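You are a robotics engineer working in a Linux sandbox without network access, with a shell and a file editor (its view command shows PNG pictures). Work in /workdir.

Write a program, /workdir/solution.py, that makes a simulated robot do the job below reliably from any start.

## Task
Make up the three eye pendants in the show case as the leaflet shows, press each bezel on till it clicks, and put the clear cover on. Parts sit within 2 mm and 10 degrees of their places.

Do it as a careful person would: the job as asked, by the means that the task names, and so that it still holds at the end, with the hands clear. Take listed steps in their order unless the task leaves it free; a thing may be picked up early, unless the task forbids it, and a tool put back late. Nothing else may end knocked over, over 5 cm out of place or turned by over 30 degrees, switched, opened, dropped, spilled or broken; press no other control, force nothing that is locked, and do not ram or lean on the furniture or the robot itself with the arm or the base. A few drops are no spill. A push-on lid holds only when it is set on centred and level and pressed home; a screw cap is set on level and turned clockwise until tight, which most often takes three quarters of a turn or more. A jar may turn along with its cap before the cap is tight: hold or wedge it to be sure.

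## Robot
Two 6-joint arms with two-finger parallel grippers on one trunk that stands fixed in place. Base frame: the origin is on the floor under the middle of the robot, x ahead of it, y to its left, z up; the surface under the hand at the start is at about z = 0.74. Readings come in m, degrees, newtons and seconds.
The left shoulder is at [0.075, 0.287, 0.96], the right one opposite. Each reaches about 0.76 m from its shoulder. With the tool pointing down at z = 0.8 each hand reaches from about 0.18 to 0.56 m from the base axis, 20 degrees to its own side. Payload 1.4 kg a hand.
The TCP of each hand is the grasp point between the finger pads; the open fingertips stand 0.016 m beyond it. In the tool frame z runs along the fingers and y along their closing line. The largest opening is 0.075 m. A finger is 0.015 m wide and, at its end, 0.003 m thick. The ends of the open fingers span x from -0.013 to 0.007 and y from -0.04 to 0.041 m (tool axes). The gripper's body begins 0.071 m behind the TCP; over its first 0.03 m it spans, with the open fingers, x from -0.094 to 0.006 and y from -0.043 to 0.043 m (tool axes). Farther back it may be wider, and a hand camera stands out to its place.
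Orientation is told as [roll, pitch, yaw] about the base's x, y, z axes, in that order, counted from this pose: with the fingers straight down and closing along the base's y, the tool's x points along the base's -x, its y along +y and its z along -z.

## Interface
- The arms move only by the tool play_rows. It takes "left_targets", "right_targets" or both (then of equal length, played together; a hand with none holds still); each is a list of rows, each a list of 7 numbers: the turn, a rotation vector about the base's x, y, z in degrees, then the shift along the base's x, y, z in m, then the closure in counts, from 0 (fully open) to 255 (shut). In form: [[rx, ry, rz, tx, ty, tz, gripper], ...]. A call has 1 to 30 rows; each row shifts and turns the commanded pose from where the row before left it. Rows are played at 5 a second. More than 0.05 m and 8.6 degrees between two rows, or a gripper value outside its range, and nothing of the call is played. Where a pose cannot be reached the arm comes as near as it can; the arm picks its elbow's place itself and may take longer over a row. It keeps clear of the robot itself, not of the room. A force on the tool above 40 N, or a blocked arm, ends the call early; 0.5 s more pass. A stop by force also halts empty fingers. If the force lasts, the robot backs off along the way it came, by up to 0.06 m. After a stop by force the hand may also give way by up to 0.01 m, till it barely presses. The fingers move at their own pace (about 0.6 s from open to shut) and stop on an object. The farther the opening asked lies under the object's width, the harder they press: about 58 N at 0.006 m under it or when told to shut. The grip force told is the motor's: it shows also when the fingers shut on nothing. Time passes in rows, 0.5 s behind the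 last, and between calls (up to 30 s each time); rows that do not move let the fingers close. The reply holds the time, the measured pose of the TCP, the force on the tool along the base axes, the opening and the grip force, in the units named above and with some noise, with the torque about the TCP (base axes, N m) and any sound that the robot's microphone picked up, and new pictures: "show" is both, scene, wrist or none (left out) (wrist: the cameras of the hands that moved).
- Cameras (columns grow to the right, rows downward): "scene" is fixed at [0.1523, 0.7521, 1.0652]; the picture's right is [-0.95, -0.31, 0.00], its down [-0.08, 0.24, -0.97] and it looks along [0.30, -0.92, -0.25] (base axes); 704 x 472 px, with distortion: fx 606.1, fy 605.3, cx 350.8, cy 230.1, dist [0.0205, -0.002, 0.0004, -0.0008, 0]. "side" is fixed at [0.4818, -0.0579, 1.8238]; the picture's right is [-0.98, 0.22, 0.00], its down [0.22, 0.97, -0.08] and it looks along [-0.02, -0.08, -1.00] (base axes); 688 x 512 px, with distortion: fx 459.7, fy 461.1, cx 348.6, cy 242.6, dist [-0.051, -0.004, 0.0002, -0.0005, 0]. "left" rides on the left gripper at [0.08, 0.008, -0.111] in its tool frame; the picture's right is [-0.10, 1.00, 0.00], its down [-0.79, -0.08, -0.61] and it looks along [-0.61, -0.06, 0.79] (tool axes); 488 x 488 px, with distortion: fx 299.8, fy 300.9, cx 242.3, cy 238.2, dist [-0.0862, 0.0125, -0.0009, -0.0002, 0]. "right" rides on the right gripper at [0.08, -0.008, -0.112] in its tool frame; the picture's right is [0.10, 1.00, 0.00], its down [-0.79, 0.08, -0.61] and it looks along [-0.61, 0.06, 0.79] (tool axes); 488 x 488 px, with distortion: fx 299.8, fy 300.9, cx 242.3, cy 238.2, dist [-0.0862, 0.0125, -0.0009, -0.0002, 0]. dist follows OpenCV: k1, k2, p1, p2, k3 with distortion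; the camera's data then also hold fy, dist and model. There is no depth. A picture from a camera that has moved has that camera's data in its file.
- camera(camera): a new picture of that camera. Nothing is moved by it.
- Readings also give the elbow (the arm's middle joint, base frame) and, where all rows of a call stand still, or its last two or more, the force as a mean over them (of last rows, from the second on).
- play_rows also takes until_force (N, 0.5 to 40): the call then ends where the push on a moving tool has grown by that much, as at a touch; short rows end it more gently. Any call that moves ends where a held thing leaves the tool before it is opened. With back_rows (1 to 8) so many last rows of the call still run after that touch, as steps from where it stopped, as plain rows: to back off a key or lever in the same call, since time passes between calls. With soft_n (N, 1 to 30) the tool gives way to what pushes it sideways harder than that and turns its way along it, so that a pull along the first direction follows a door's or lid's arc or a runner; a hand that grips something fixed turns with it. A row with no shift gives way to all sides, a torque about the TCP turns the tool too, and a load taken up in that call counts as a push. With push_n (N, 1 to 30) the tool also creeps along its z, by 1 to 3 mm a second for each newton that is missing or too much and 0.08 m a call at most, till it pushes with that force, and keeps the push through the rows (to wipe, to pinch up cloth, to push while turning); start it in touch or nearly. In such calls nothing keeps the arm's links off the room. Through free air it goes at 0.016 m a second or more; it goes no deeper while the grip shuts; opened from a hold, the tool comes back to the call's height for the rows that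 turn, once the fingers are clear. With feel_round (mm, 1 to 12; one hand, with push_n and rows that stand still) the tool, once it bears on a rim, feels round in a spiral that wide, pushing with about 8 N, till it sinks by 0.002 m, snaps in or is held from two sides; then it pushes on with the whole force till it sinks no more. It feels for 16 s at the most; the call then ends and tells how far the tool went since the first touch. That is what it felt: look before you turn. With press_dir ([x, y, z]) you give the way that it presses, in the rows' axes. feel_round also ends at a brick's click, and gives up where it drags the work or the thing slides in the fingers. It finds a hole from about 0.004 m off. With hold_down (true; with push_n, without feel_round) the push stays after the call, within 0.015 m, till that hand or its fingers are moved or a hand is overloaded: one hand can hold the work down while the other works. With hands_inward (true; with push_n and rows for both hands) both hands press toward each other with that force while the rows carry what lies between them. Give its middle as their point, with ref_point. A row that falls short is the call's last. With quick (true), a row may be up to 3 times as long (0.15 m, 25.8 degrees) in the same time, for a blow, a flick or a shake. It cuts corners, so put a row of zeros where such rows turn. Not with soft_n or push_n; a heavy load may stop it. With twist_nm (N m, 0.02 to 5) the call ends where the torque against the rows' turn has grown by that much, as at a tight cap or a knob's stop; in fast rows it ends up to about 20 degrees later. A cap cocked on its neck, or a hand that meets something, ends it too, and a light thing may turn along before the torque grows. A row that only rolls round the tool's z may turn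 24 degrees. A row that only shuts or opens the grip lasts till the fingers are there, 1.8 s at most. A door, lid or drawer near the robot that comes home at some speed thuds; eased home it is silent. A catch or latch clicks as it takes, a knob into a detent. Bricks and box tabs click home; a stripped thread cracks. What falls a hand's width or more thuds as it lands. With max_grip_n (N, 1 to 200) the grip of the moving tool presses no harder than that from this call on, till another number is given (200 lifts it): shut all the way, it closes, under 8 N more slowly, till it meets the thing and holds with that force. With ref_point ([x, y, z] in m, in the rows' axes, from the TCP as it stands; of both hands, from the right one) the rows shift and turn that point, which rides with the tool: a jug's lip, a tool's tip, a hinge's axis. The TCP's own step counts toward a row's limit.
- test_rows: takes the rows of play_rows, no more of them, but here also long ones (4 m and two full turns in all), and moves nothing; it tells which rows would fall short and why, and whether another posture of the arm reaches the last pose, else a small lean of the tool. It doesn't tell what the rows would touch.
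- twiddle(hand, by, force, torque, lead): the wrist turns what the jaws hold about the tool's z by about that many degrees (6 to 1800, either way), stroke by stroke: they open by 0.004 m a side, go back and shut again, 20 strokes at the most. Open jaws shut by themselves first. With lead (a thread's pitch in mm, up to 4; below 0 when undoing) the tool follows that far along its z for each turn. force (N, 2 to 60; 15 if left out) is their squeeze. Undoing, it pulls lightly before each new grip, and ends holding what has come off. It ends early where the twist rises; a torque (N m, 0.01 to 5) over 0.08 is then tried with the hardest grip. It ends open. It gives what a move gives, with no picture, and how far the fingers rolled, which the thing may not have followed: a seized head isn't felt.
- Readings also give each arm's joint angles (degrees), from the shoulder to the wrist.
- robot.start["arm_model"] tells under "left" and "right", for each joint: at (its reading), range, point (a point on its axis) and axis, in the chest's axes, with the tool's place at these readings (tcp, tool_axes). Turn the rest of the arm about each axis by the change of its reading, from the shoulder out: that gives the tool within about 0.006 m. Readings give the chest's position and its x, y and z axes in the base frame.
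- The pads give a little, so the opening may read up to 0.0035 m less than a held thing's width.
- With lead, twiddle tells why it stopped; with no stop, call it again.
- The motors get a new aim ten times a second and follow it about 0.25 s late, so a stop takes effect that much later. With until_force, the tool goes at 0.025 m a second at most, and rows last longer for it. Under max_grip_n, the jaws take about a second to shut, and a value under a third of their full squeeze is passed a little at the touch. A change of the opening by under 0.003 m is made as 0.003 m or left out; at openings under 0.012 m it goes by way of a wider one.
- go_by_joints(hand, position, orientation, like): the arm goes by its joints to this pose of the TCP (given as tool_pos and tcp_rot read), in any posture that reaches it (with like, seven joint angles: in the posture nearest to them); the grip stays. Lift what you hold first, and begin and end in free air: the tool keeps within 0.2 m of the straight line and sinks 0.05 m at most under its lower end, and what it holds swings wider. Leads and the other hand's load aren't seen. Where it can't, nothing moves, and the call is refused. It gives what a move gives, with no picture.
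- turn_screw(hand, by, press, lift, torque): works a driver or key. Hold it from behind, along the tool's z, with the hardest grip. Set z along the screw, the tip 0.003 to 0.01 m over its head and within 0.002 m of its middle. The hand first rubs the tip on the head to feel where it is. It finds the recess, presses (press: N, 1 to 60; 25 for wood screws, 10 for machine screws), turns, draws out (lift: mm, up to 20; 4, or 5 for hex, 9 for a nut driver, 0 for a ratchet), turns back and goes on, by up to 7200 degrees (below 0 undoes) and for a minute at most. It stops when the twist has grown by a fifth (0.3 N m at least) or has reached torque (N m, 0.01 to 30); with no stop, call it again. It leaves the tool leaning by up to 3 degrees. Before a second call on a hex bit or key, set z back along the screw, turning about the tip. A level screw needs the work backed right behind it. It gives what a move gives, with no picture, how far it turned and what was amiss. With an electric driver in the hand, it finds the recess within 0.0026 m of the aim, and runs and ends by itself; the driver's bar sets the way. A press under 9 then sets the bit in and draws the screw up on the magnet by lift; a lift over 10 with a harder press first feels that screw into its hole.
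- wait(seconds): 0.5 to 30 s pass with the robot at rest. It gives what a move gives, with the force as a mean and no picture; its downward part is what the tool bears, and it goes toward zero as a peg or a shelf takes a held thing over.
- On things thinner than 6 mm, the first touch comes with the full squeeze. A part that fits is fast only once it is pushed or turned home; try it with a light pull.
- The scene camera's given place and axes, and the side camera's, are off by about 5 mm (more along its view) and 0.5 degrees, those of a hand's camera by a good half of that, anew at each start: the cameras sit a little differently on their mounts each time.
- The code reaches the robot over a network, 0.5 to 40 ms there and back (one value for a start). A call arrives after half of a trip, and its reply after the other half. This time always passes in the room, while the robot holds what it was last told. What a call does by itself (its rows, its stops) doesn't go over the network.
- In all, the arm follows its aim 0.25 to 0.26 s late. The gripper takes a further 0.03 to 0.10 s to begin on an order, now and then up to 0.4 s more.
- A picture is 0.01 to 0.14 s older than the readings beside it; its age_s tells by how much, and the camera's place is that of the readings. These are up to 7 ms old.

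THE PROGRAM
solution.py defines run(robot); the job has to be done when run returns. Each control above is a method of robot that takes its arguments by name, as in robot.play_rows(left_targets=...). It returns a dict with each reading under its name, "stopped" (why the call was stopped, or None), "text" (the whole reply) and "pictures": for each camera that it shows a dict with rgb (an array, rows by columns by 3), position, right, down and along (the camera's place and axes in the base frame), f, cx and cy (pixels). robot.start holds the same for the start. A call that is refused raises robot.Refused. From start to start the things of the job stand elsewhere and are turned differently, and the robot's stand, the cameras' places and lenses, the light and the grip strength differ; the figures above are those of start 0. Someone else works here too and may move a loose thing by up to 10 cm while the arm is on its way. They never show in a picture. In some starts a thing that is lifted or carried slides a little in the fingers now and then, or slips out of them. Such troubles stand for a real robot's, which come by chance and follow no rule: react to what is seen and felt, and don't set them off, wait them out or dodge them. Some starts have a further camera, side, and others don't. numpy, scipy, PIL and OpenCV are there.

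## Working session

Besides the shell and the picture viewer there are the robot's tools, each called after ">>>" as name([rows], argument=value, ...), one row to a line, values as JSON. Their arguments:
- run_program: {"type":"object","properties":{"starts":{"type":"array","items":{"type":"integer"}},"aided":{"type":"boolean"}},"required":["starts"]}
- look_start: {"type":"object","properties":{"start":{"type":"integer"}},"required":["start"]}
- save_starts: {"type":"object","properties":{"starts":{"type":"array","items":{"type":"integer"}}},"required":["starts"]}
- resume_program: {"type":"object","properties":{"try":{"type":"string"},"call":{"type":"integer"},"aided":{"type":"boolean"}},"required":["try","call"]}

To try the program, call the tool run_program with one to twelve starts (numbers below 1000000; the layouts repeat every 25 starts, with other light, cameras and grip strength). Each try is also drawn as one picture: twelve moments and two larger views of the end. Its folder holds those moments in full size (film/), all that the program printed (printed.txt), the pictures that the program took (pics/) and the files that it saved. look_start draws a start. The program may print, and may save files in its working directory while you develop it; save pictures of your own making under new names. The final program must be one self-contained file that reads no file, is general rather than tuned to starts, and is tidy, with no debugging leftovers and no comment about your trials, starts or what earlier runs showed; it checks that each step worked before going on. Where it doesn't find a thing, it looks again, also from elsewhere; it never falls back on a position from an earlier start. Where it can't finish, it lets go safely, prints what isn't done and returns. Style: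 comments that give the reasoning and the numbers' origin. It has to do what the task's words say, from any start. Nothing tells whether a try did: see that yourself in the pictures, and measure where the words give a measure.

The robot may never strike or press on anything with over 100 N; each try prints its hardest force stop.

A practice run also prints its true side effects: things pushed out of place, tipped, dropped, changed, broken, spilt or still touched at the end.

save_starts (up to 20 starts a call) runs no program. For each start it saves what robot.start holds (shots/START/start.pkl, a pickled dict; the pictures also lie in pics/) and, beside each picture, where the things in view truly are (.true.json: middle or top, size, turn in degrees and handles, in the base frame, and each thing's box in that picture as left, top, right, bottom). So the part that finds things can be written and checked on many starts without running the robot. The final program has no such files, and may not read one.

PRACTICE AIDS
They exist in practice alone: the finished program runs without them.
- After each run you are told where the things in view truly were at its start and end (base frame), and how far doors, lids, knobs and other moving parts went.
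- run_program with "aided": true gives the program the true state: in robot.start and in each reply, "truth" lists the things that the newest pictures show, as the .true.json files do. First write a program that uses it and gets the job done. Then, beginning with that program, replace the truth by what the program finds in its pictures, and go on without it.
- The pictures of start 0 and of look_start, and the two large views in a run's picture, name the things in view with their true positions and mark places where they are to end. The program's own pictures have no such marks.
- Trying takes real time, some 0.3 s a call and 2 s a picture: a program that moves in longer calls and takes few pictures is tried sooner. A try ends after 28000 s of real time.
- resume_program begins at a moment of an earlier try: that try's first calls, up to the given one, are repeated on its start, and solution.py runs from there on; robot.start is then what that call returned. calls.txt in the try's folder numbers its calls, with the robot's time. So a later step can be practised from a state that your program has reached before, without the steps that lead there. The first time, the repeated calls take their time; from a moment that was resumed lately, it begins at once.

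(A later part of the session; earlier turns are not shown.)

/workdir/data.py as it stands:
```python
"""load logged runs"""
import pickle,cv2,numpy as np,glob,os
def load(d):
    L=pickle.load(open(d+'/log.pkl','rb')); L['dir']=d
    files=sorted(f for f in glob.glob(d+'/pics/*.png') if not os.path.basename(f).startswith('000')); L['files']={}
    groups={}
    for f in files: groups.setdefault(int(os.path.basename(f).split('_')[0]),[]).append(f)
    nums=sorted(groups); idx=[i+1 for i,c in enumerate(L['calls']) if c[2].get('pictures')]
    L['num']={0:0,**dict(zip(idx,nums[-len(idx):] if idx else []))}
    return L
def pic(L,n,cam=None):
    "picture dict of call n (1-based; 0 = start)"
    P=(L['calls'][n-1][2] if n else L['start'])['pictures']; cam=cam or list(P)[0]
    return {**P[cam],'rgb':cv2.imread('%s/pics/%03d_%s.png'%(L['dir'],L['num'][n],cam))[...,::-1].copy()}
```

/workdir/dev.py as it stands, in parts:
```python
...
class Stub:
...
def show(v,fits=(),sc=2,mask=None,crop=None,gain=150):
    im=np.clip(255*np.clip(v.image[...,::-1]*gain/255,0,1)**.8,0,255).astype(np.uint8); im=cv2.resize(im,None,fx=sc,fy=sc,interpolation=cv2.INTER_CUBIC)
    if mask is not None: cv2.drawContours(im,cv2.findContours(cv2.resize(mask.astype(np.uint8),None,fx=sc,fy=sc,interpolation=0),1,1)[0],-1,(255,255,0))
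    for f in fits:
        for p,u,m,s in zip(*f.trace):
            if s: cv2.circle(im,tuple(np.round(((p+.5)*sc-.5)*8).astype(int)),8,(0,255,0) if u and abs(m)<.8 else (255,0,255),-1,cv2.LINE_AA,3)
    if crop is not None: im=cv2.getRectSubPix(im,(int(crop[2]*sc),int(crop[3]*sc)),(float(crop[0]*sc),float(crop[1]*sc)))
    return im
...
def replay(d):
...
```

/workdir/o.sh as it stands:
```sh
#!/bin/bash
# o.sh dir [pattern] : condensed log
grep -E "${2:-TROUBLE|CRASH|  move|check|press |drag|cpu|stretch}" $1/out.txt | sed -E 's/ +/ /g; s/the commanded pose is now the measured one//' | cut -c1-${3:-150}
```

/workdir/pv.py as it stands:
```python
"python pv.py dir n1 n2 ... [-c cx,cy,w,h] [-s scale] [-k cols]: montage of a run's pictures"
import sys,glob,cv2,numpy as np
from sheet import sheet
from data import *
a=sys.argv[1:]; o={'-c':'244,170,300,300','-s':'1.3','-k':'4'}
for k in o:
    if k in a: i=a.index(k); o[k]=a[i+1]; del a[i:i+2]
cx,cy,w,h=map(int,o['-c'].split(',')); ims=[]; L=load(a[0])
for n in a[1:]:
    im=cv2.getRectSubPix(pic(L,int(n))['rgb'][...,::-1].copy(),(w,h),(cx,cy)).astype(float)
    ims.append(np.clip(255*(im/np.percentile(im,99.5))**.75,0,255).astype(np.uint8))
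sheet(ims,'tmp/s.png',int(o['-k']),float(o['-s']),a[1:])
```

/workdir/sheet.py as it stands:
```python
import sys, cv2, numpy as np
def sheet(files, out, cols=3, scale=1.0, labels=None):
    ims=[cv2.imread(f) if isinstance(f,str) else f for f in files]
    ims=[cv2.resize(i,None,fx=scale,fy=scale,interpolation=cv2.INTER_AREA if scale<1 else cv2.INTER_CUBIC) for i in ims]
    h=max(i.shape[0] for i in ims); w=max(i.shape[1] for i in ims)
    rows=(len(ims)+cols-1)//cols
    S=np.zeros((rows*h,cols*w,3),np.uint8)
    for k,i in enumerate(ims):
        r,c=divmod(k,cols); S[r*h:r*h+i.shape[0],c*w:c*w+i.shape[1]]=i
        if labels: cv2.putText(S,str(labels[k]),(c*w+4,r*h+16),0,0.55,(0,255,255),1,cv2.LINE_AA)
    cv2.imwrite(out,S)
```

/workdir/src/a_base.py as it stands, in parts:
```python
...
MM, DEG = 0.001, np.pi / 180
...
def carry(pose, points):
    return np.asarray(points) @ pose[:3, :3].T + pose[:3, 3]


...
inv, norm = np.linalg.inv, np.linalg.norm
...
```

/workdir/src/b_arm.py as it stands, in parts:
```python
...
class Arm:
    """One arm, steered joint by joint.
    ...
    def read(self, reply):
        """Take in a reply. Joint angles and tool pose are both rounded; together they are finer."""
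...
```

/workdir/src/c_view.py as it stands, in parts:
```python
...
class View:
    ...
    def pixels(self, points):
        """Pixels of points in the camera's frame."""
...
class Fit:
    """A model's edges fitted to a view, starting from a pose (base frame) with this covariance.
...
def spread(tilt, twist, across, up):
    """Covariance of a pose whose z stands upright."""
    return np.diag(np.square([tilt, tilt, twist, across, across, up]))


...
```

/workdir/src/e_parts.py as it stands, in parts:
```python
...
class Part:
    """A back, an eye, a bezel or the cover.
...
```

```bash
cd /workdir; for s in 18 9 0 23; do echo == $s; ./o.sh runs/022_start$s "TROUBLE|CRASH|  move|check|landed|in hand|still|took" 130; done; echo; ./o.sh runs/022_start12 "TROUBLE|CRASH|  move|check|in hand" 110
```

```text
== 18
49 move cover right 60.0 5.0 350.0 None 
65 in hand 0.61 1 [-1.49 -0.85 0.41 1.79 -0.99 -1.96] 15.4
67 still 0.96 [-0.27 -0.04 0.19] 15.4
74 landed [ 1.14 -0.14 -0.38 1.08 -0.76 0.05] [-1.4 0. 0.6]
79 landed [ 0.43 -0.02 -0.55 0.36 -0.77 -0.24] [-1.4 0.7 1.3]
86 check cover 0.35 [-0.79 -0.81 -0. ]
92 took 15.6
102 move cover right 30.0 5.0 20.0 None 
113 in hand 0.63 1 [ 1.33 -0.13 -0.06 1.68 1.32 -2.91] 15.4
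115 still 0.8 [-0.71 0.22 0.87] 15.4
119 landed [ 0.76 0.3 -1.63 0.78 0.64 -1.21] [-1. -0.3 0.3]
126 check cover 0.24 [-0.63 -0.35 -0. ]
== 9
49 move cover left 10.0 30.0 350.0 None 
63 TROUBLE a finger has landed on something beside the cover
68 move cover left 340.0 35.0 320.0 None 
84 in hand 0.66 1 [-0.3 0.42 0.9 -0.32 -1.41 0.15] 15.4
86 still 1.0 [-0.03 0.53 0.02] 15.4
91 landed [ 6.12 -3.48 6.59 6.2 -3.47 11.08] [-2.1 0.6 3.5]
95 landed [ 3.9 -2.26 6.8 3.8 -2.31 9.52] [-2.8 1.2 2.2]
101 landed [ 3.51 -3.29 6.2 3.14 -3.4 9.49] [-1.4 1.9 3.9]
106 landed [ 3.13 -2.44 5.96 3.09 -2.47 9.16] [-3.1 2. 3.7]
106 TROUBLE the cover does not come down in its place
117 move cover right 20.0 10.0 40.0 None 
132 in hand 0.53 1 [-0.03 0.09 -0.24 0. -1. -0.69] 15.4
134 still 1.0 [ 0.55 0.29 -0.33] 15.4
137 landed [-0.56 -1.05 0.07 -0.58 -1.06 0.11] [-2.5 -2.3 -0.3]
144 check cover 0.31 [-0.09 -0.9 -0. ]
150 took 15.4
160 move cover right 50.0 10.0 30.0 None 
175 in hand 0.54 1 [ 0.76 0.16 -0.19 -0.42 0.97 -0.32] 15.1
177 still 1.0 [-0.13 0.16 -0.47] 15.1
185 landed [4.58 2.81 9.44 4.14 2.7 7.93] [-1.8 -2. 1.9]
194 landed [4.38 3.5 9.42 4.1 3.43 7.69] [-2.1 -1.9 2.4]
200 landed [3.41 2.56 9.24 3.23 2.51 7.86] [-1.4 -3. 1.4]
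208 landed [3.48 2.2 9.6 3.11 2.11 7.56] [-1.9 -0.9 -0.7]
208 TROUBLE the cover does not come down in its place
218 move cover left 290.0 15.0 270.0 None 
234 in hand 0.76 1 [-0.6 0.03 -1.24 -0.65 -0.88 0.43] 15.1
236 still 1.0 [-0.4 0.43 0.48] 15.1
240 landed [ 4.37 -3.6 7.66 4.41 -3.53 10.55] [-1.7 0.9 2.1]
243 landed [-0.94 0.2 1.36 -0.83 0.22 0.8 ] [-1. 1.1 2.9]
250 check cover 0.22 [0.56 0.06 0. ]
== 0
49 move cover left 340.0 30.0 330.0 None 
59 in hand 0.67 1 [ 0.77 0.03 0.25 0.99 -0.69 -0.31] 15.2
59 TROUBLE the cover's place is out of reach with this grip
69 move cover left 330.0 15.0 330.0 [0.3 0.12 0.74] 
79 in hand 0.79 1 [-0. -0.32 0.22 -0.47 -0.67 0.38] 15.2
88 move cover right 50.0 30.0 30.0 None 
105 in hand 0.58 1 [ 1.25 0.1 0.37 -0.39 0.46 0.23] 15.2
107 still 0.93 [ 0.21 0.56 -0.31] 15.2
112 landed [ 4.65 1.05 10.5 3.89 0.96 9.36] [-2.4 -1.4 -1. ]
121 landed [4.13 0.95 9.5 3.7 0.91 8.23] [-3. -2.1 -0.3]
124 landed [ 0.12 -0.39 1.17 -0.05 -0.41 0.81] [-0.6 -1.5 1.1]
131 check cover 0.34 [ 0.3 -0.44 0. ]
140 took 15.6
150 move cover right 20.0 30.0 20.0 None 
160 in hand 0.58 1 [ 0.15 0.37 0.1 -0.46 -1.13 -0.01] 15.2
162 still 0.96 [ 0.18 -0.16 0.28] 15.2
166 landed [ 0.18 -0.02 1.5 0.2 -0.01 0.43] [-1.6 -0.8 0.1]
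173 check cover 0.4 [ 0.23 -0.6 0. ]
== 23
49 move cover left 340.0 40.0 340.0 [0.34 0.12 0.74] 
61 in hand 0.69 1 [-0.23 -0.42 0.68 0.24 1.92 0.43] 15.3
70 move cover right 20.0 15.0 40.0 None 
87 in hand 0.68 1 [ 0.74 0.06 -0.03 0.78 -0.44 -1.2 ] 15.2
89 still 1.0 [0. 0.23 0.1 ] 15.2
92 landed [ 0.73 -0.06 0.53 1.04 -0.04 0.84] [-5.4 -1.5 1.5]
99 check cover 0.2 [ 0.16 -0.19 0. ]
105 took 15.5
115 move cover right 30.0 15.0 10.0 None 
125 in hand 0.62 1 [ 0.18 0.37 -0.05 1.28 -0.02 0.79] 15.3
127 still 1.0 [-1.47 0.07 -1.03] 15.3
134 landed [ 5.28 1.94 10.49 5.51 1.97 9.58] [-1. -0.3 1.1]
138 landed [-0.59 -0.01 2.92 0.13 0.04 3.02] [-4.2 -0.9 -0.3]
145 check cover 0.31 [-0.12 0.43 0. ]

49 move cover left 20.0 25.0 290.0 None 
59 in hand 0.69 1 [ 0.16 -0.23 -0.03 0.34 -1.89 0.28] 15.2
82 TROUBLE the cover does not come down in its place
93 move cover right 30.0 20.0 30.0 None 
103 in hand 0.64 1 [ 1.57 -0.47 -0.37 0.18 1.24 -0.1 ] 15.4
126 check cover 0.37 [ 0.43 -0.29 0. ]
142 move cover right 30.0 20.0 40.0 None 
152 in hand 0.48 1 [ 0.51 0.12 -0.43 -1.26 -0.02 0.88] 15.4
176 TROUBLE the cover does not come down in its place
186 move cover left 330.0 25.0 340.0 None 
202 in hand 0.62 1 [ 1.2 0.61 -0.35 -1.3 1.44 0.55] 15.4
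235 TROUBLE the cover does not come down in its place
246 move cover right 50.0 25.0 80.0 None 
256 in hand 0.6 1 [ 0.32 -0.32 -0.32 -0.01 -0.27 -0.14] 15.4
290 TROUBLE the cover does not come down in its place
300 move cover right 320.0 20.0 0.0 None 
310 in hand 0.61 1 [ 0.93 0.32 0.14 1.22 0.65 -0.98] 15.4
347 TROUBLE the cover does not come down in its place
357 move cover left 10.0 25.0 10.0 None 
372 in hand 0.53 1 [ 0.86 -0.13 -0.77 4.4 0.74 -2.35] 15.4
409 TROUBLE the cover does not come down in its place
420 move cover left 290.0 20.0 320.0 None 
436 in hand 0.68 1 [ 0.21 0. -0.54 -0.86 1.46 0.6 ] 15.4
462 check cover 0.31 [ 0.47 -0.19 0. ]
```

```bash
cd /workdir; awk '$1>=49 && $1<=84' runs/022_start9/out.txt | cut -c1-120; python pv.py runs/022_start9 52 58 63 -c 244,200,300,300 -s 1.3 -k 4; grep -E "TROUBLE" runs/021_start*/out.txt | grep -v cover | cut -c1-150
```

```text
49    examine cover 0.71 1 [666.9  391.65 735.41] -56.81
49    plan 5.05 pick 3.7
49   move cover left 10.0 30.0 350.0 None 
52    track 1.0 1 [ 3.27  2.6  -0.23]
53     aim 0 [ 1.81 -3.73] 14.19
54     aim 1 [ 2.32 -1.65] 22.81
55     aim 2 [ 1.07 -1.86] 17.79
58    track 1.0 1 [-0.6  -0.6  -0.18]
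58    straddle [12.75 -1.8   0.  ] 4.11 33.1 [ 0.2  0.6 -0.4]
60     aim 0 [ 0.19 -1.4 ] 5.82
63    track 1.0 1 [ 3.31 -0.04 -3.61]
63    straddle [-2.19 -0.87  5.2 ] 5.2 34.69 [-4.  -1.4  0.4]
63 TROUBLE a finger has landed on something beside the cover
65 fit_in cover
68    examine cover 0.73 1 [667.13 390.91 735.19] -57.23
68    plan 9.18 pick 5.3
68   move cover left 340.0 35.0 320.0 None 
71    track 1.0 1 [ 0.83  1.8  -0.51]
72     aim 0 [-0.49 -2.15] 19.1
73     aim 1 [ 0.65 -0.16] 15.85
76    track 1.0 1 [-0.45 -1.06 -0.54]
76    straddle [4.81 0.7  0.  ] 1.47 29.61 [-5.4 -0.9  0.9]
78     aim 0 [ 0.24 -1.13] 10.09
81    track 1.0 1 [ 2.7  -0.99 -0.66]
81    straddle [-0.45 -0.63  0.  ] 0.19 29.13 [ 0.1 -0.1  1.2]
82    gripped 15.4 38.6
84    in hand 0.66 1 [-0.3   0.42  0.9  -0.32 -1.41  0.15] 15.4
runs/021_start0/out.txt:181 TROUBLE the jaws do not get hold of the silver back in the case
runs/021_start0/out.txt:    if len(s.calls) > 750 or sum(1 for n in NOTES if n[1][:1] == ('TROUBLE',)) > 7: raise RuntimeError('dev cap')
runs/021_start12/out.txt:202 TROUBLE the green eye does not come down in its place
runs/021_start12/out.txt:221 TROUBLE the green eye is not where it was
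runs/021_start12/out.txt:437 TROUBLE the silver bezel does not come down in its place
runs/021_start12/out.txt:    if len(s.calls) > 750 or sum(1 for n in NOTES if n[1][:1] == ('TROUBLE',)) > 7: raise RuntimeError('dev cap')
runs/021_start18/out.txt:    if len(s.calls) > 750 or sum(1 for n in NOTES if n[1][:1] == ('TROUBLE',)) > 7: raise RuntimeError('dev cap')
runs/021_start9/out.txt:313 TROUBLE the silver bezel is not where it was
runs/021_start9/out.txt:    if len(s.calls) > 750 or sum(1 for n in NOTES if n[1][:1] == ('TROUBLE',)) > 7: raise RuntimeError('dev cap')
```

```bash
cd /workdir; awk '$1>=140 && $1<=200' runs/021_start0/out.txt | grep -v " case \| top " | sed -E 's/ +/ /g' | cut -c1-120; echo; awk '($1>=172 && $1<=232) || ($1>=411 && $1<=438)' runs/021_start12/out.txt | grep -v " case \| top " | sed -E 's/ +/ /g' | cut -c1-110; echo; grep " case " runs/021_start9/out.txt | awk '$6>4' | cut -c1-120
```

```text
141 off 3.87 30.0 [-0.27 1.81 3.18] [ 0.27 -0.48 3.01 6.54] [ 0.97 -0.22 0.23 0.99]
141 check silver back 4.0 [-0.27 1.81 0. ]
145 aim 0 [-0.41 -1.73] 12.72
146 aim 1 [ 1.02 -0.08] 14.22
147 rests [1.11 0.48 0.73] [-1.7 -0.5 1.9] right 30.0 30.0
148 drag 1 3.15
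149 drag 2 3.94
150 drag 3 4.45
151 drag 4 9.38
158 off 7.49 16.0 [3.01 4.06 2.84] [6.13 4.78 3.01 6.54] [0.86 0.1 0.23 1.02]
158 check silver back 4.4 [3.01 4.06 0. ]
162 aim 0 [ 0.02 -0.47] 19.07
163 rests [ 1.11 -0.51 0.7 ] [-1.1 -0.9 2.2] right 30.0 30.0
164 drag 1 1.77
165 drag 2 2.36
166 drag 3 2.73
167 drag 4 3.4
174 off 7.5 30.0 [3.12 3.62 3.37] [7.22 3.14 4.46 5.56] [ 0.99 -0.22 0.62 0.66]
174 check silver back 4.41 [3.12 3.62 0. ]
178 aim 0 [-1.8 0.01] 18.67
179 aim 1 [0.11 0.4 ] 16.44
180 rests [-0.28 0.76 -2.21] [-0.6 0.6 1. ] right 50.0 30.0
181 took 0.0
181 TROUBLE the jaws do not get hold of the silver back in the case
183 fit_in silver back
188 off 1.26 3.0 [-0.19 -0.57 1.64] [ 1.57 -0.93 0.25 0.66] [ 1. -0.25 0.34 0.78]
188 check silver back 0.74 [-0.19 -0.57 0. ]
188 fit_in black back
191 examine black back 0.94 0.97 [ 418.9 -408.84 739.49] -103.0
191 plan 1.47 pick 0.73
191 move black back right 350.0 25.0 10.0 None 
194 track 0.94 0.54 [ 0.4 -0.93 2.09]
195 aim 0 [-0.6 0.96] 15.25
198 track 0.92 0.0 [-0.61 0.07 -0.46]
198 straddle [-0.52 0.92 0. ] -0.27 0.86 [-2.8 1.5 5.8]
199 gripped 38.0 21.7

172 aim 0 [0.37 1.62 0.37 1.62] 10.47
173 aim 1 [0.43 2.3 0.43 2.3 ] 10.07
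174 aim 2 [ 3. -0. 3. -0.] 5.76
175 aim 3 [2.08 1.24 2.08 1.24] 7.62
176 aim 4 [0.17 3.41 0.17 3.41] 7.6
177 aim 5 [1.37 1.86 1.37 1.86] 13.16
178 landed [1.07 1.6 0.06 1.07 1.6 0.06] [-1.1 1.5 1. ]
180 aim 0 [1.27 0.67 1.27 0.67] 11.04
181 aim 1 [2.87 0.47 2.87 0.47] 9.28
182 aim 2 [1.09 2.55 1.09 2.55] 6.32
183 aim 3 [3.32 1.03 3.32 1.03] 9.49
184 aim 4 [0.4 3.12 0.4 3.12] 8.43
185 aim 5 [0.39 1.57 0.39 1.57] 8.31
186 landed [ 0.63 2.41 -0.26 0.63 2.41 -0.26] [-1.9 1.6 2.7]
188 aim 0 [1.21 0.96 1.21 0.96] 12.32
189 aim 1 [2.92 0.88 2.92 0.88] 6.66
190 aim 2 [1.92 0.56 1.92 0.56] 7.25
191 aim 3 [-1.12 2.94 -1.12 2.94] 8.25
192 aim 4 [1.16 0.05 1.16 0.05] 6.29
193 aim 5 [3.02 0.24 3.02 0.24] 9.92
194 landed [ 1.95 0.58 -0.32 1.95 0.58 -0.32] [-1.1 1. 3.1]
196 aim 0 [0.7 2.16 0.7 2.16] 9.1
197 aim 1 [-0.17 1.6 -0.17 1.6 ] 10.47
198 aim 2 [-0.31 1.59 -0.31 1.59] 9.95
199 aim 3 [1.81 1.96 1.81 1.96] 8.62
200 aim 4 [1.39 0.74 1.39 0.74] 7.74
201 aim 5 [0.04 1.21 0.04 1.21] 7.42
202 landed [ 0.47 1.84 -0.45 0.47 1.84 -0.45] [-1.1 1.2 3.3]
202 TROUBLE the green eye does not come down in its place
205 aim 0 [2.29 2.75] 12.32
209 fit_in green eye
212 perch 3.83 0.92 1.0 0.83 1.0
212 examine green eye 0.83 1 [377.75 -78.53 742.48] 0.01
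212 plan 0.26 pick 0.12
212 move green eye right 40.0 10.0 40.0 None 
216 track 0.67 1 [1.01 4.65 1.05]
217 aim 0 [ 1.95 -2.23] 14.45
218 aim 1 [-1. -0.98] 14.08
221 track 0.47 1 [-3.44 -3.76 0.62]
221 TROUBLE the green eye is not where it was
223 fit_in green eye
226 perch 2.99 1.49 0.99 0.89 1.0
226 examine green eye 0.89 1 [377.55 -75.12 741.99] -0.0
226 plan 0.89 pick 0.75
226 move green eye right 340.0 10.0 40.0 None 
229 track 0.75 1 [ 3.28 -0.71 0.75]
230 aim 0 [-0.55 0.14] 11.38
411 gripped 39.7 27.1
413 in hand 0.96 1 [ 0.15 -0.27 -0. 0.06 0.37 -0. ] 39.7
415 still 0.96 [-0.37 -0.04 0. ] 39.5
416 aim 0 [ 1.43 -1.1 1.43 -1.1 ] 18.93
417 aim 1 [ 0.89 -1.23 0.89 -1.23] 15.05
418 aim 2 [2.77 0.26 2.77 0.26] 16.13
419 aim 3 [ 0.98 -1.73 0.98 -1.73] 15.45
420 aim 4 [-0.26 -2.04 -0.26 -2.04] 11.7
421 aim 5 [ 1.02 -0.45 1.02 -0.45] 16.27
423 landed [2.36 0.76 4.4 2.36 0.76 4.4 ] [-3. -1.2 0.9]
425 aim 0 [ 1.31 -0.15 1.31 -0.15] 12.0
426 aim 1 [-1.4 -0.77 -1.4 -0.77] 17.48
427 aim 2 [-0.46 0.41 -0.46 0.41] 17.03
429 landed [2.73 1.26 4.87 2.73 1.26 4.87] [-2.1 -1.7 1. ]
431 aim 0 [-0.16 -0.32 -0.16 -0.32] 13.42
433 landed [1.45 0.96 3.81 1.45 0.96 3.81] [0.2 0.4 3. ]
435 aim 0 [ 0.61 -0.2 0.61 -0.2 ] 10.09
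437 landed [1.22 0.94 4.21 1.22 0.94 4.21] [-2. -0.9 1. ]
437 TROUBLE the silver bezel does not come down in its place

71    case 0.92 263 surprise 38.57 [  0.38  -0.02  -3.39 -61.09 -31.88   0.53]
```

```bash
cd /workdir; cat > t31.py <<'E'
from dev import *
first=[];later=[];pairs=[];lens=[]
for d in sys.argv[1:]:
    L=pickle.load(open(d+'/log.pkl','rb')); ser=[]
    for n,a,k in L['notes']:
        if a[:1]==('    aim',):
            if a[1]==0: ser.append([])
            ser[-1].append((n,np.array(a[2][:2]),a[3]))
    for s in ser:
        first.append(s[0][1]); later+=[x[1] for x in s[1:]]; lens.append(len(s))
        pairs+=[(x[1],y[1],i) for i,(x,y) in enumerate(zip(s,s[1:]))]
first,later=np.array(first),np.array(later); print('n',len(first),len(later),'rms',np.sqrt((first**2).sum(1).mean()),np.sqrt((later**2).sum(1).mean()),'mean',first.mean(0),later.mean(0),np.bincount(lens))
for sel in (lambda i:i==0,lambda i:i>0):
    A=np.array([p[0] for p in pairs if sel(p[2])]);B=np.array([p[1] for p in pairs if sel(p[2])]); print(len(A),'slope',(A*B).sum(0)/(A*A).sum(0))
E
python t31.py runs/021_start* runs/022_start*; cat > t32.py <<'E'
from dev import *
L=pickle.load(open('runs/021_start12/log.pkl','rb')); a=Arm(Stub(L),'right'); b=Arm(Stub(L),'left')
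for n in range(172,203):
    name,kw,r=L['calls'][n-1]; arm=a if 'right_targets' in kw else b; arm.read(r); print(n,arm.name[0],(arm.q/DEG).round(2),end=' | ' if n%2==0 else '\n')
E
python t32.py
```

```text
n 275 403 rms 1.8464603047407324 2.0356780465633846 mean [-0.07 -0.23] [ 0.3  -0.38] [  0 135  41  36   8   9  46]
140 slope [0.3 0.5]
263 slope [0.24 0.46]
172 l [-37.    48.63  76.6   34.5    1.39  -1.21] | 173 l [-36.92  48.39  77.18  33.99   1.42  -1.19]
174 l [-36.96  49.32  76.49  33.88   1.38  -1.19] | 175 l [-36.93  48.95  76.73  33.99   1.39  -0.99]
176 l [-36.87  48.65  77.21  34.18   1.38  -0.98] | 177 l [-36.92  48.13  77.02  33.91   1.41  -0.99]
178 l [-36.97  49.62  77.14  33.82   1.38  -0.98] | 179 l [-36.83  48.2   76.21  36.4    1.4   -0.89]
180 l [-37.03  48.79  76.2   34.6    1.41  -0.99] | 181 l [-36.92  48.89  76.48  33.98   1.4   -1.19]
182 l [-36.9   48.89  77.09  34.     1.3   -1.11] | 183 l [-36.9   49.01  76.19  34.28   1.31  -0.91]
184 l [-36.91  48.49  77.35  33.94   1.31  -0.99] | 185 l [-37.05  48.53  77.34  33.72   1.29  -1.02]
186 l [-36.95  49.61  77.22  33.91   1.32  -1.  ] | 187 l [-36.84  48.45  75.81  36.77   1.3   -1.  ]
188 l [-37.04  48.57  76.32  34.54   1.31  -1.02] | 189 l [-36.93  49.23  76.41  34.1    1.31  -1.02]
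190 l [-37.01  48.98  76.77  33.87   1.32  -1.18] | 191 l [-37.01  48.4   77.53  34.01   1.32  -1.18]
192 l [-37.08  49.3   76.32  34.41   1.39  -1.2 ] | 193 l [-36.97  48.96  76.19  34.21   1.3   -1.19]
194 l [-37.01  49.95  76.63  34.     1.3   -1.21] | 195 l [-36.86  48.6   75.78  36.58   1.31  -1.2 ]
196 l [-36.95  48.64  76.91  34.19   1.33  -1.2 ] | 197 l [-37.08  48.39  77.09  34.09   1.29  -1.1 ]
198 l [-37.09  48.49  77.    34.21   1.3   -1.1 ] | 199 l [-36.87  48.88  76.58  34.3    1.39  -1.1 ]
200 l [-37.04  48.99  76.59  34.19   1.31  -1.1 ] | 201 l [-37.07  48.67  77.28  33.8    1.39  -1.1 ]
202 l [-36.98  49.63  77.24  33.82   1.4   -1.1 ] | 
```

```bash
cd /workdir; awk '$1>=108 && $1<=140' runs/021_start0/out.txt | grep -v " top " | sed -E 's/ +/ /g' | cut -c1-110; python pv.py runs/021_start0 139 141 156 158 172 186 -c 244,130,200,200 -s 1.6 -k 6; cat > t33.py <<'E'
from dev import *
R={}
for d in sys.argv[1:]:
    L=pickle.load(open(d+'/log.pkl','rb')); kind=None; last=None
    for n,a,k in L['notes']:
        if a[:1]==('  move',): kind=a[1].split()[-1]
        if a[:1]==('   landed',): last=a[1]
        if a[:1]==('  check',) and last is not None: R.setdefault(kind,[]).append((round(float(norm(last[:2])),1),round(float(last[2]),1),round(float(a[2]),1))); last=None
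for k in R: print(k,*['%.1f/%.1f%s'%(a,b,'' if c<1 else '!%.1f'%c) for a,b,c in R[k]])
E
python t33.py runs/02[01]_start*
```

```text
108 case 0.87 128 surprise 0.72 [ 0.09 -0.15 0.01 -0.79 0.18 0.39]
108 off 1.31 5.0 [ 1.27 -0.34 -0.76] [ 1.15 0.07 0.25 -1.45] [1.03 0.03 0.47 0.91]
108 check gold back 0.77 [ 1.27 -0.34 -0. ]
108 fit_in silver back
111 examine silver back 0.79 0.9 [ 372.44 -165.49 741.85] 164.0
111 plan 4.06 pick 2.84
111 move silver back right 290.0 25.0 40.0 None 
114 track 1.0 0.7 [-0.64 1.01 1.59]
115 aim 0 [-1.91 -1.45] 14.22
116 aim 1 [0.71 2.13] 14.91
117 aim 2 [-0.23 -0.58] 14.14
120 track 0.96 0.34 [-0.07 0.68 -0.54]
120 straddle [-2.63 -3.24 0. ] -2.11 0.79 [-1.4 -0.2 4.4]
121 gripped 37.6 21.9
123 in hand 0.67 0.27 [-0.04 -0.14 -0. 3.36 -4.49 0.09] 37.6
125 still 0.83 [-0.06 0.08 0. ] 37.6
125 case 0.92 220 surprise 0.84 [-0.12 0.19 0.18 -0.35 -0.89 -0.08]
126 aim 0 [-2.15 0.02 -2.15 0.02] 8.86
127 aim 1 [-0.88 0.26 -0.88 0.26] 3.71
128 landed [0.53 1.29 0.21 0.53 1.29 0.21] [-4. -1.5 -0.1]
130 aim 0 [-1.65 0.35 -1.65 0.35] 8.87
131 aim 1 [1.19 1.47 1.19 1.47] 10.4
132 aim 2 [0.53 1.36 0.53 1.36] 10.94
133 aim 3 [-0.45 1.01 -0.45 1.01] 11.59
134 landed [-0.16 1.45 -0.31 -0.16 1.45 -0.31] [-0.2 -0.3 2.1]
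139 case 0.95 238 surprise 1.06 [-0.03 0.04 0.03 -1.78 -0.38 -0.19]
back 1.2/-0.8 1.1/1.2 0.8/-0.7 1.0/-0.6 1.5/-0.3!4.0 1.0/-0.0 1.0/0.1 1.4/-0.8 1.0/-0.2 0.6/0.4 1.1/0.1 1.3/0.6 0.7/-0.6 0.7/-0.2 0.7/-0.6
eye 1.0/0.1 0.5/-0.5 0.8/0.1 0.4/0.1 1.1/0.6 1.0/-0.0 1.1/0.7 0.9/0.7 1.1/-0.0!1.4 0.6/1.3 0.3/0.8 1.2/0.7 0.5/0.3 0.6/0.1 0.3/0.3
bezel 0.1/0.7 1.7/-0.2 0.9/1.0!inf 0.1/1.3 0.6/1.5 1.9/3.0!1.6 0.6/0.1 1.6/2.7 1.1/2.1 0.8/0.6 0.9/1.1 0.7/1.3!2.0 1.6/3.1 1.1/1.0 0.5/1.0 1.9/2.6!1.2
```

View /workdir/tmp/s.png

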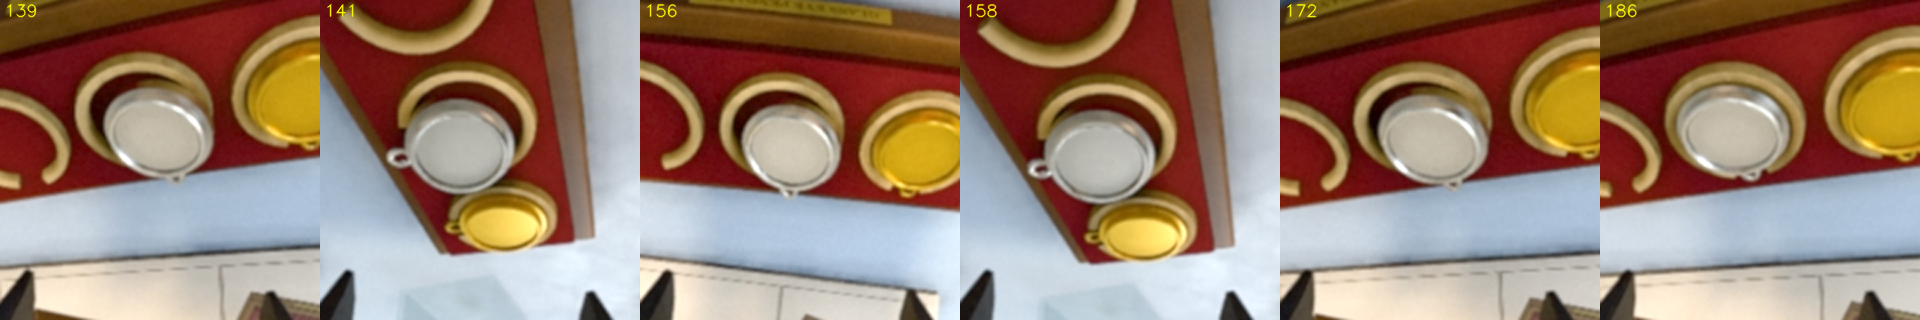

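```bash
cd /workdir; grep -h -B9 "in hand" runs/02[01]_start*/out.txt | grep -E "  move|in hand" | sed -E 's/ +/ /g' | awk '/move/{p=$3" "$4" "$7} /in hand/{gsub(/[\[\]]/," "); print p,$4,$5,"yaw",$8,"d",$9,$10}' | sort | tr '\n' '|' ; cat > t34.py <<'E'
from dev import *
d=sys.argv[1]; ns=list(map(int,sys.argv[2:])); L,rig,views=replay(d); N={n:k for n,a,k in L['notes'] if 'pose' in k}; ims=[]
for v in views:
    if v.n in ns:
        name=N[v.n]['part']; P=Part(*name.split()[::-1]) if name!='cover' else Part('cover','gold'); p=N[v.n]['pose']
        f=Fit(v,P.round_edges,p,spread(1e-3,1e-3,.01*MM,.01*MM),(1.5,)); c=v.pixels(carry(f.seen,P.height*Z))
        ims.append(show(v,[f],3,crop=(*c,130,130),gain=170))
sheet(ims,'tmp/s.png',5,1,[str(n) for n in ns])
E
python t34.py runs/021_start0 114 120 123 125
```

```text
black back 25.0 0.63 1 yaw 0. d -0.5 -0.09|black back 25.0 0.66 1 yaw 0. d 1.01 -1.62|black back 25.0 0.67 1 yaw 0. d 2.37 -0.26|black back 25.0 1.0 0.23 yaw -0. d -0.38 0.41|black back 25.0 1.0 0.32 yaw 0. d -0.5 -0.25|black back 25.0 1.0 0.33 yaw -0. d -0.25 0.26|black back 30.0 1.0 0.12 yaw 0. d -0.18 0.25|black back 5.0 0.66 1 yaw 0. d 0.11 0.28|black back 5.0 0.92 0.87 yaw -0. d -0.27 -0.06|black back 5.0 0.94 0.96 yaw 0. d 0.2 0.07|black back 5.0 0.97 0.85 yaw -1. d -0.22 -0.22|black bezel 20.0 0.59 1 yaw -0. d 0.41 0.04|black bezel 25.0 0.84 1 yaw -0. d -0.85 -0.12|black bezel 30.0 0.73 1 yaw -0. d -0.11 0.24|black bezel 35.0 0.62 1 yaw -0. d 0.62 0.14|black bezel 5.0 0.89 1 yaw -0. d -0.12 0.27|blue eye 10.0 0.69 1 yaw -0. d 0.56 -0.38|blue eye 20.0 0.58 1 yaw 0. d 0.04 -0.28|blue eye 5.0 0.67 1 yaw -0. d -0.3 -0.04|blue eye 5.0 0.69 1 yaw -0. d 0.31 -0.3|blue eye 5.0 0.84 1 yaw -0. d 0.24 -0.27|gold back 30.0 1.0 0.23 yaw 0. d -0.34 -0.16|gold back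 5.0 0.81 0.54 yaw 1. d 0.2 0.06|gold back 5.0 0.82 0.57 yaw -0. d 0.32 -0.05|gold back 5.0 0.92 0.62 yaw -1. d -0.3 -0.02|gold back 5.0 0.97 0.64 yaw -1. d -0.32 -0.03|gold bezel 20.0 0.66 1 yaw -0. d 0.01 0.26|gold bezel 20.0 0.76 1 yaw -0. d -0.15 0.14|gold bezel 20.0 0.92 1 yaw -0. d -0.37 0.19|gold bezel 45.0 0.65 1 yaw -0. d 0.27 0.42|gold bezel 5.0 0.39 1 yaw 0. d 0.7 0.46|gold bezel 5.0 0.42 1 yaw -0. d 0.76 0.42|gold bezel 5.0 0.43 1 yaw -0. d 0.66 0.4|gold bezel 5.0 0.44 1 yaw -0. d 0.91 0.4|gold bezel 5.0 0.57 1 yaw -0. d 0.64 0.01|green eye 10.0 0.68 1 yaw 0. d 1.19 -0.14|green eye 20.0 0.68 1 yaw 0. d 1.21 -0.75|green eye 5.0 0.83 1 yaw -0. d 0.49 -0.29|green eye 5.0 0.84 1 yaw -0. d 0.61 -0.25|orange eye 10.0 0.66 1 yaw -0. d 0.36 -0.43|orange eye 10.0 0.67 1 yaw -0. d 0.64 -0.51|orange eye 30.0 0.51 1 yaw -0. d 0.09 0.01|orange eye 30.0 0.63 1 yaw -0. d 1.28 -0.5|orange eye 5.0 0.68 1 yaw 0. d -0.24 0.21|silver back 10.0 0.61 0.79 yaw 1. d 0.81 0.59|silver back 15.0 0.76 0.83 yaw -0. d 0.9 0.41|silver back 20.0 0.82 0.06 yaw -0. d -0.09 1.03|silver back 25.0 0.67 0.27 yaw -0. d 3.36 -4.49|silver back 5.0 0.79 0.29 yaw 0. d -0.15 0.53|silver bezel 10.0 0.81 1 yaw 0. d 0.1 0.29|silver bezel 15.0 0.76 1 yaw -0. d -0.56 -0.86|silver bezel 20.0 0.95 1 yaw -0. d 0.02 0.31|silver bezel 20.0 0.96 1 yaw -0. d 0.06 0.37|silver bezel 25.0 0.75 1 yaw -0. d 0.21 0.18|silver bezel 25.0 0.93 1 yaw -0. d -0.23 0.3|silver bezel 5.0 0.71 1 yaw -0. d -0.82 -0.02|
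```

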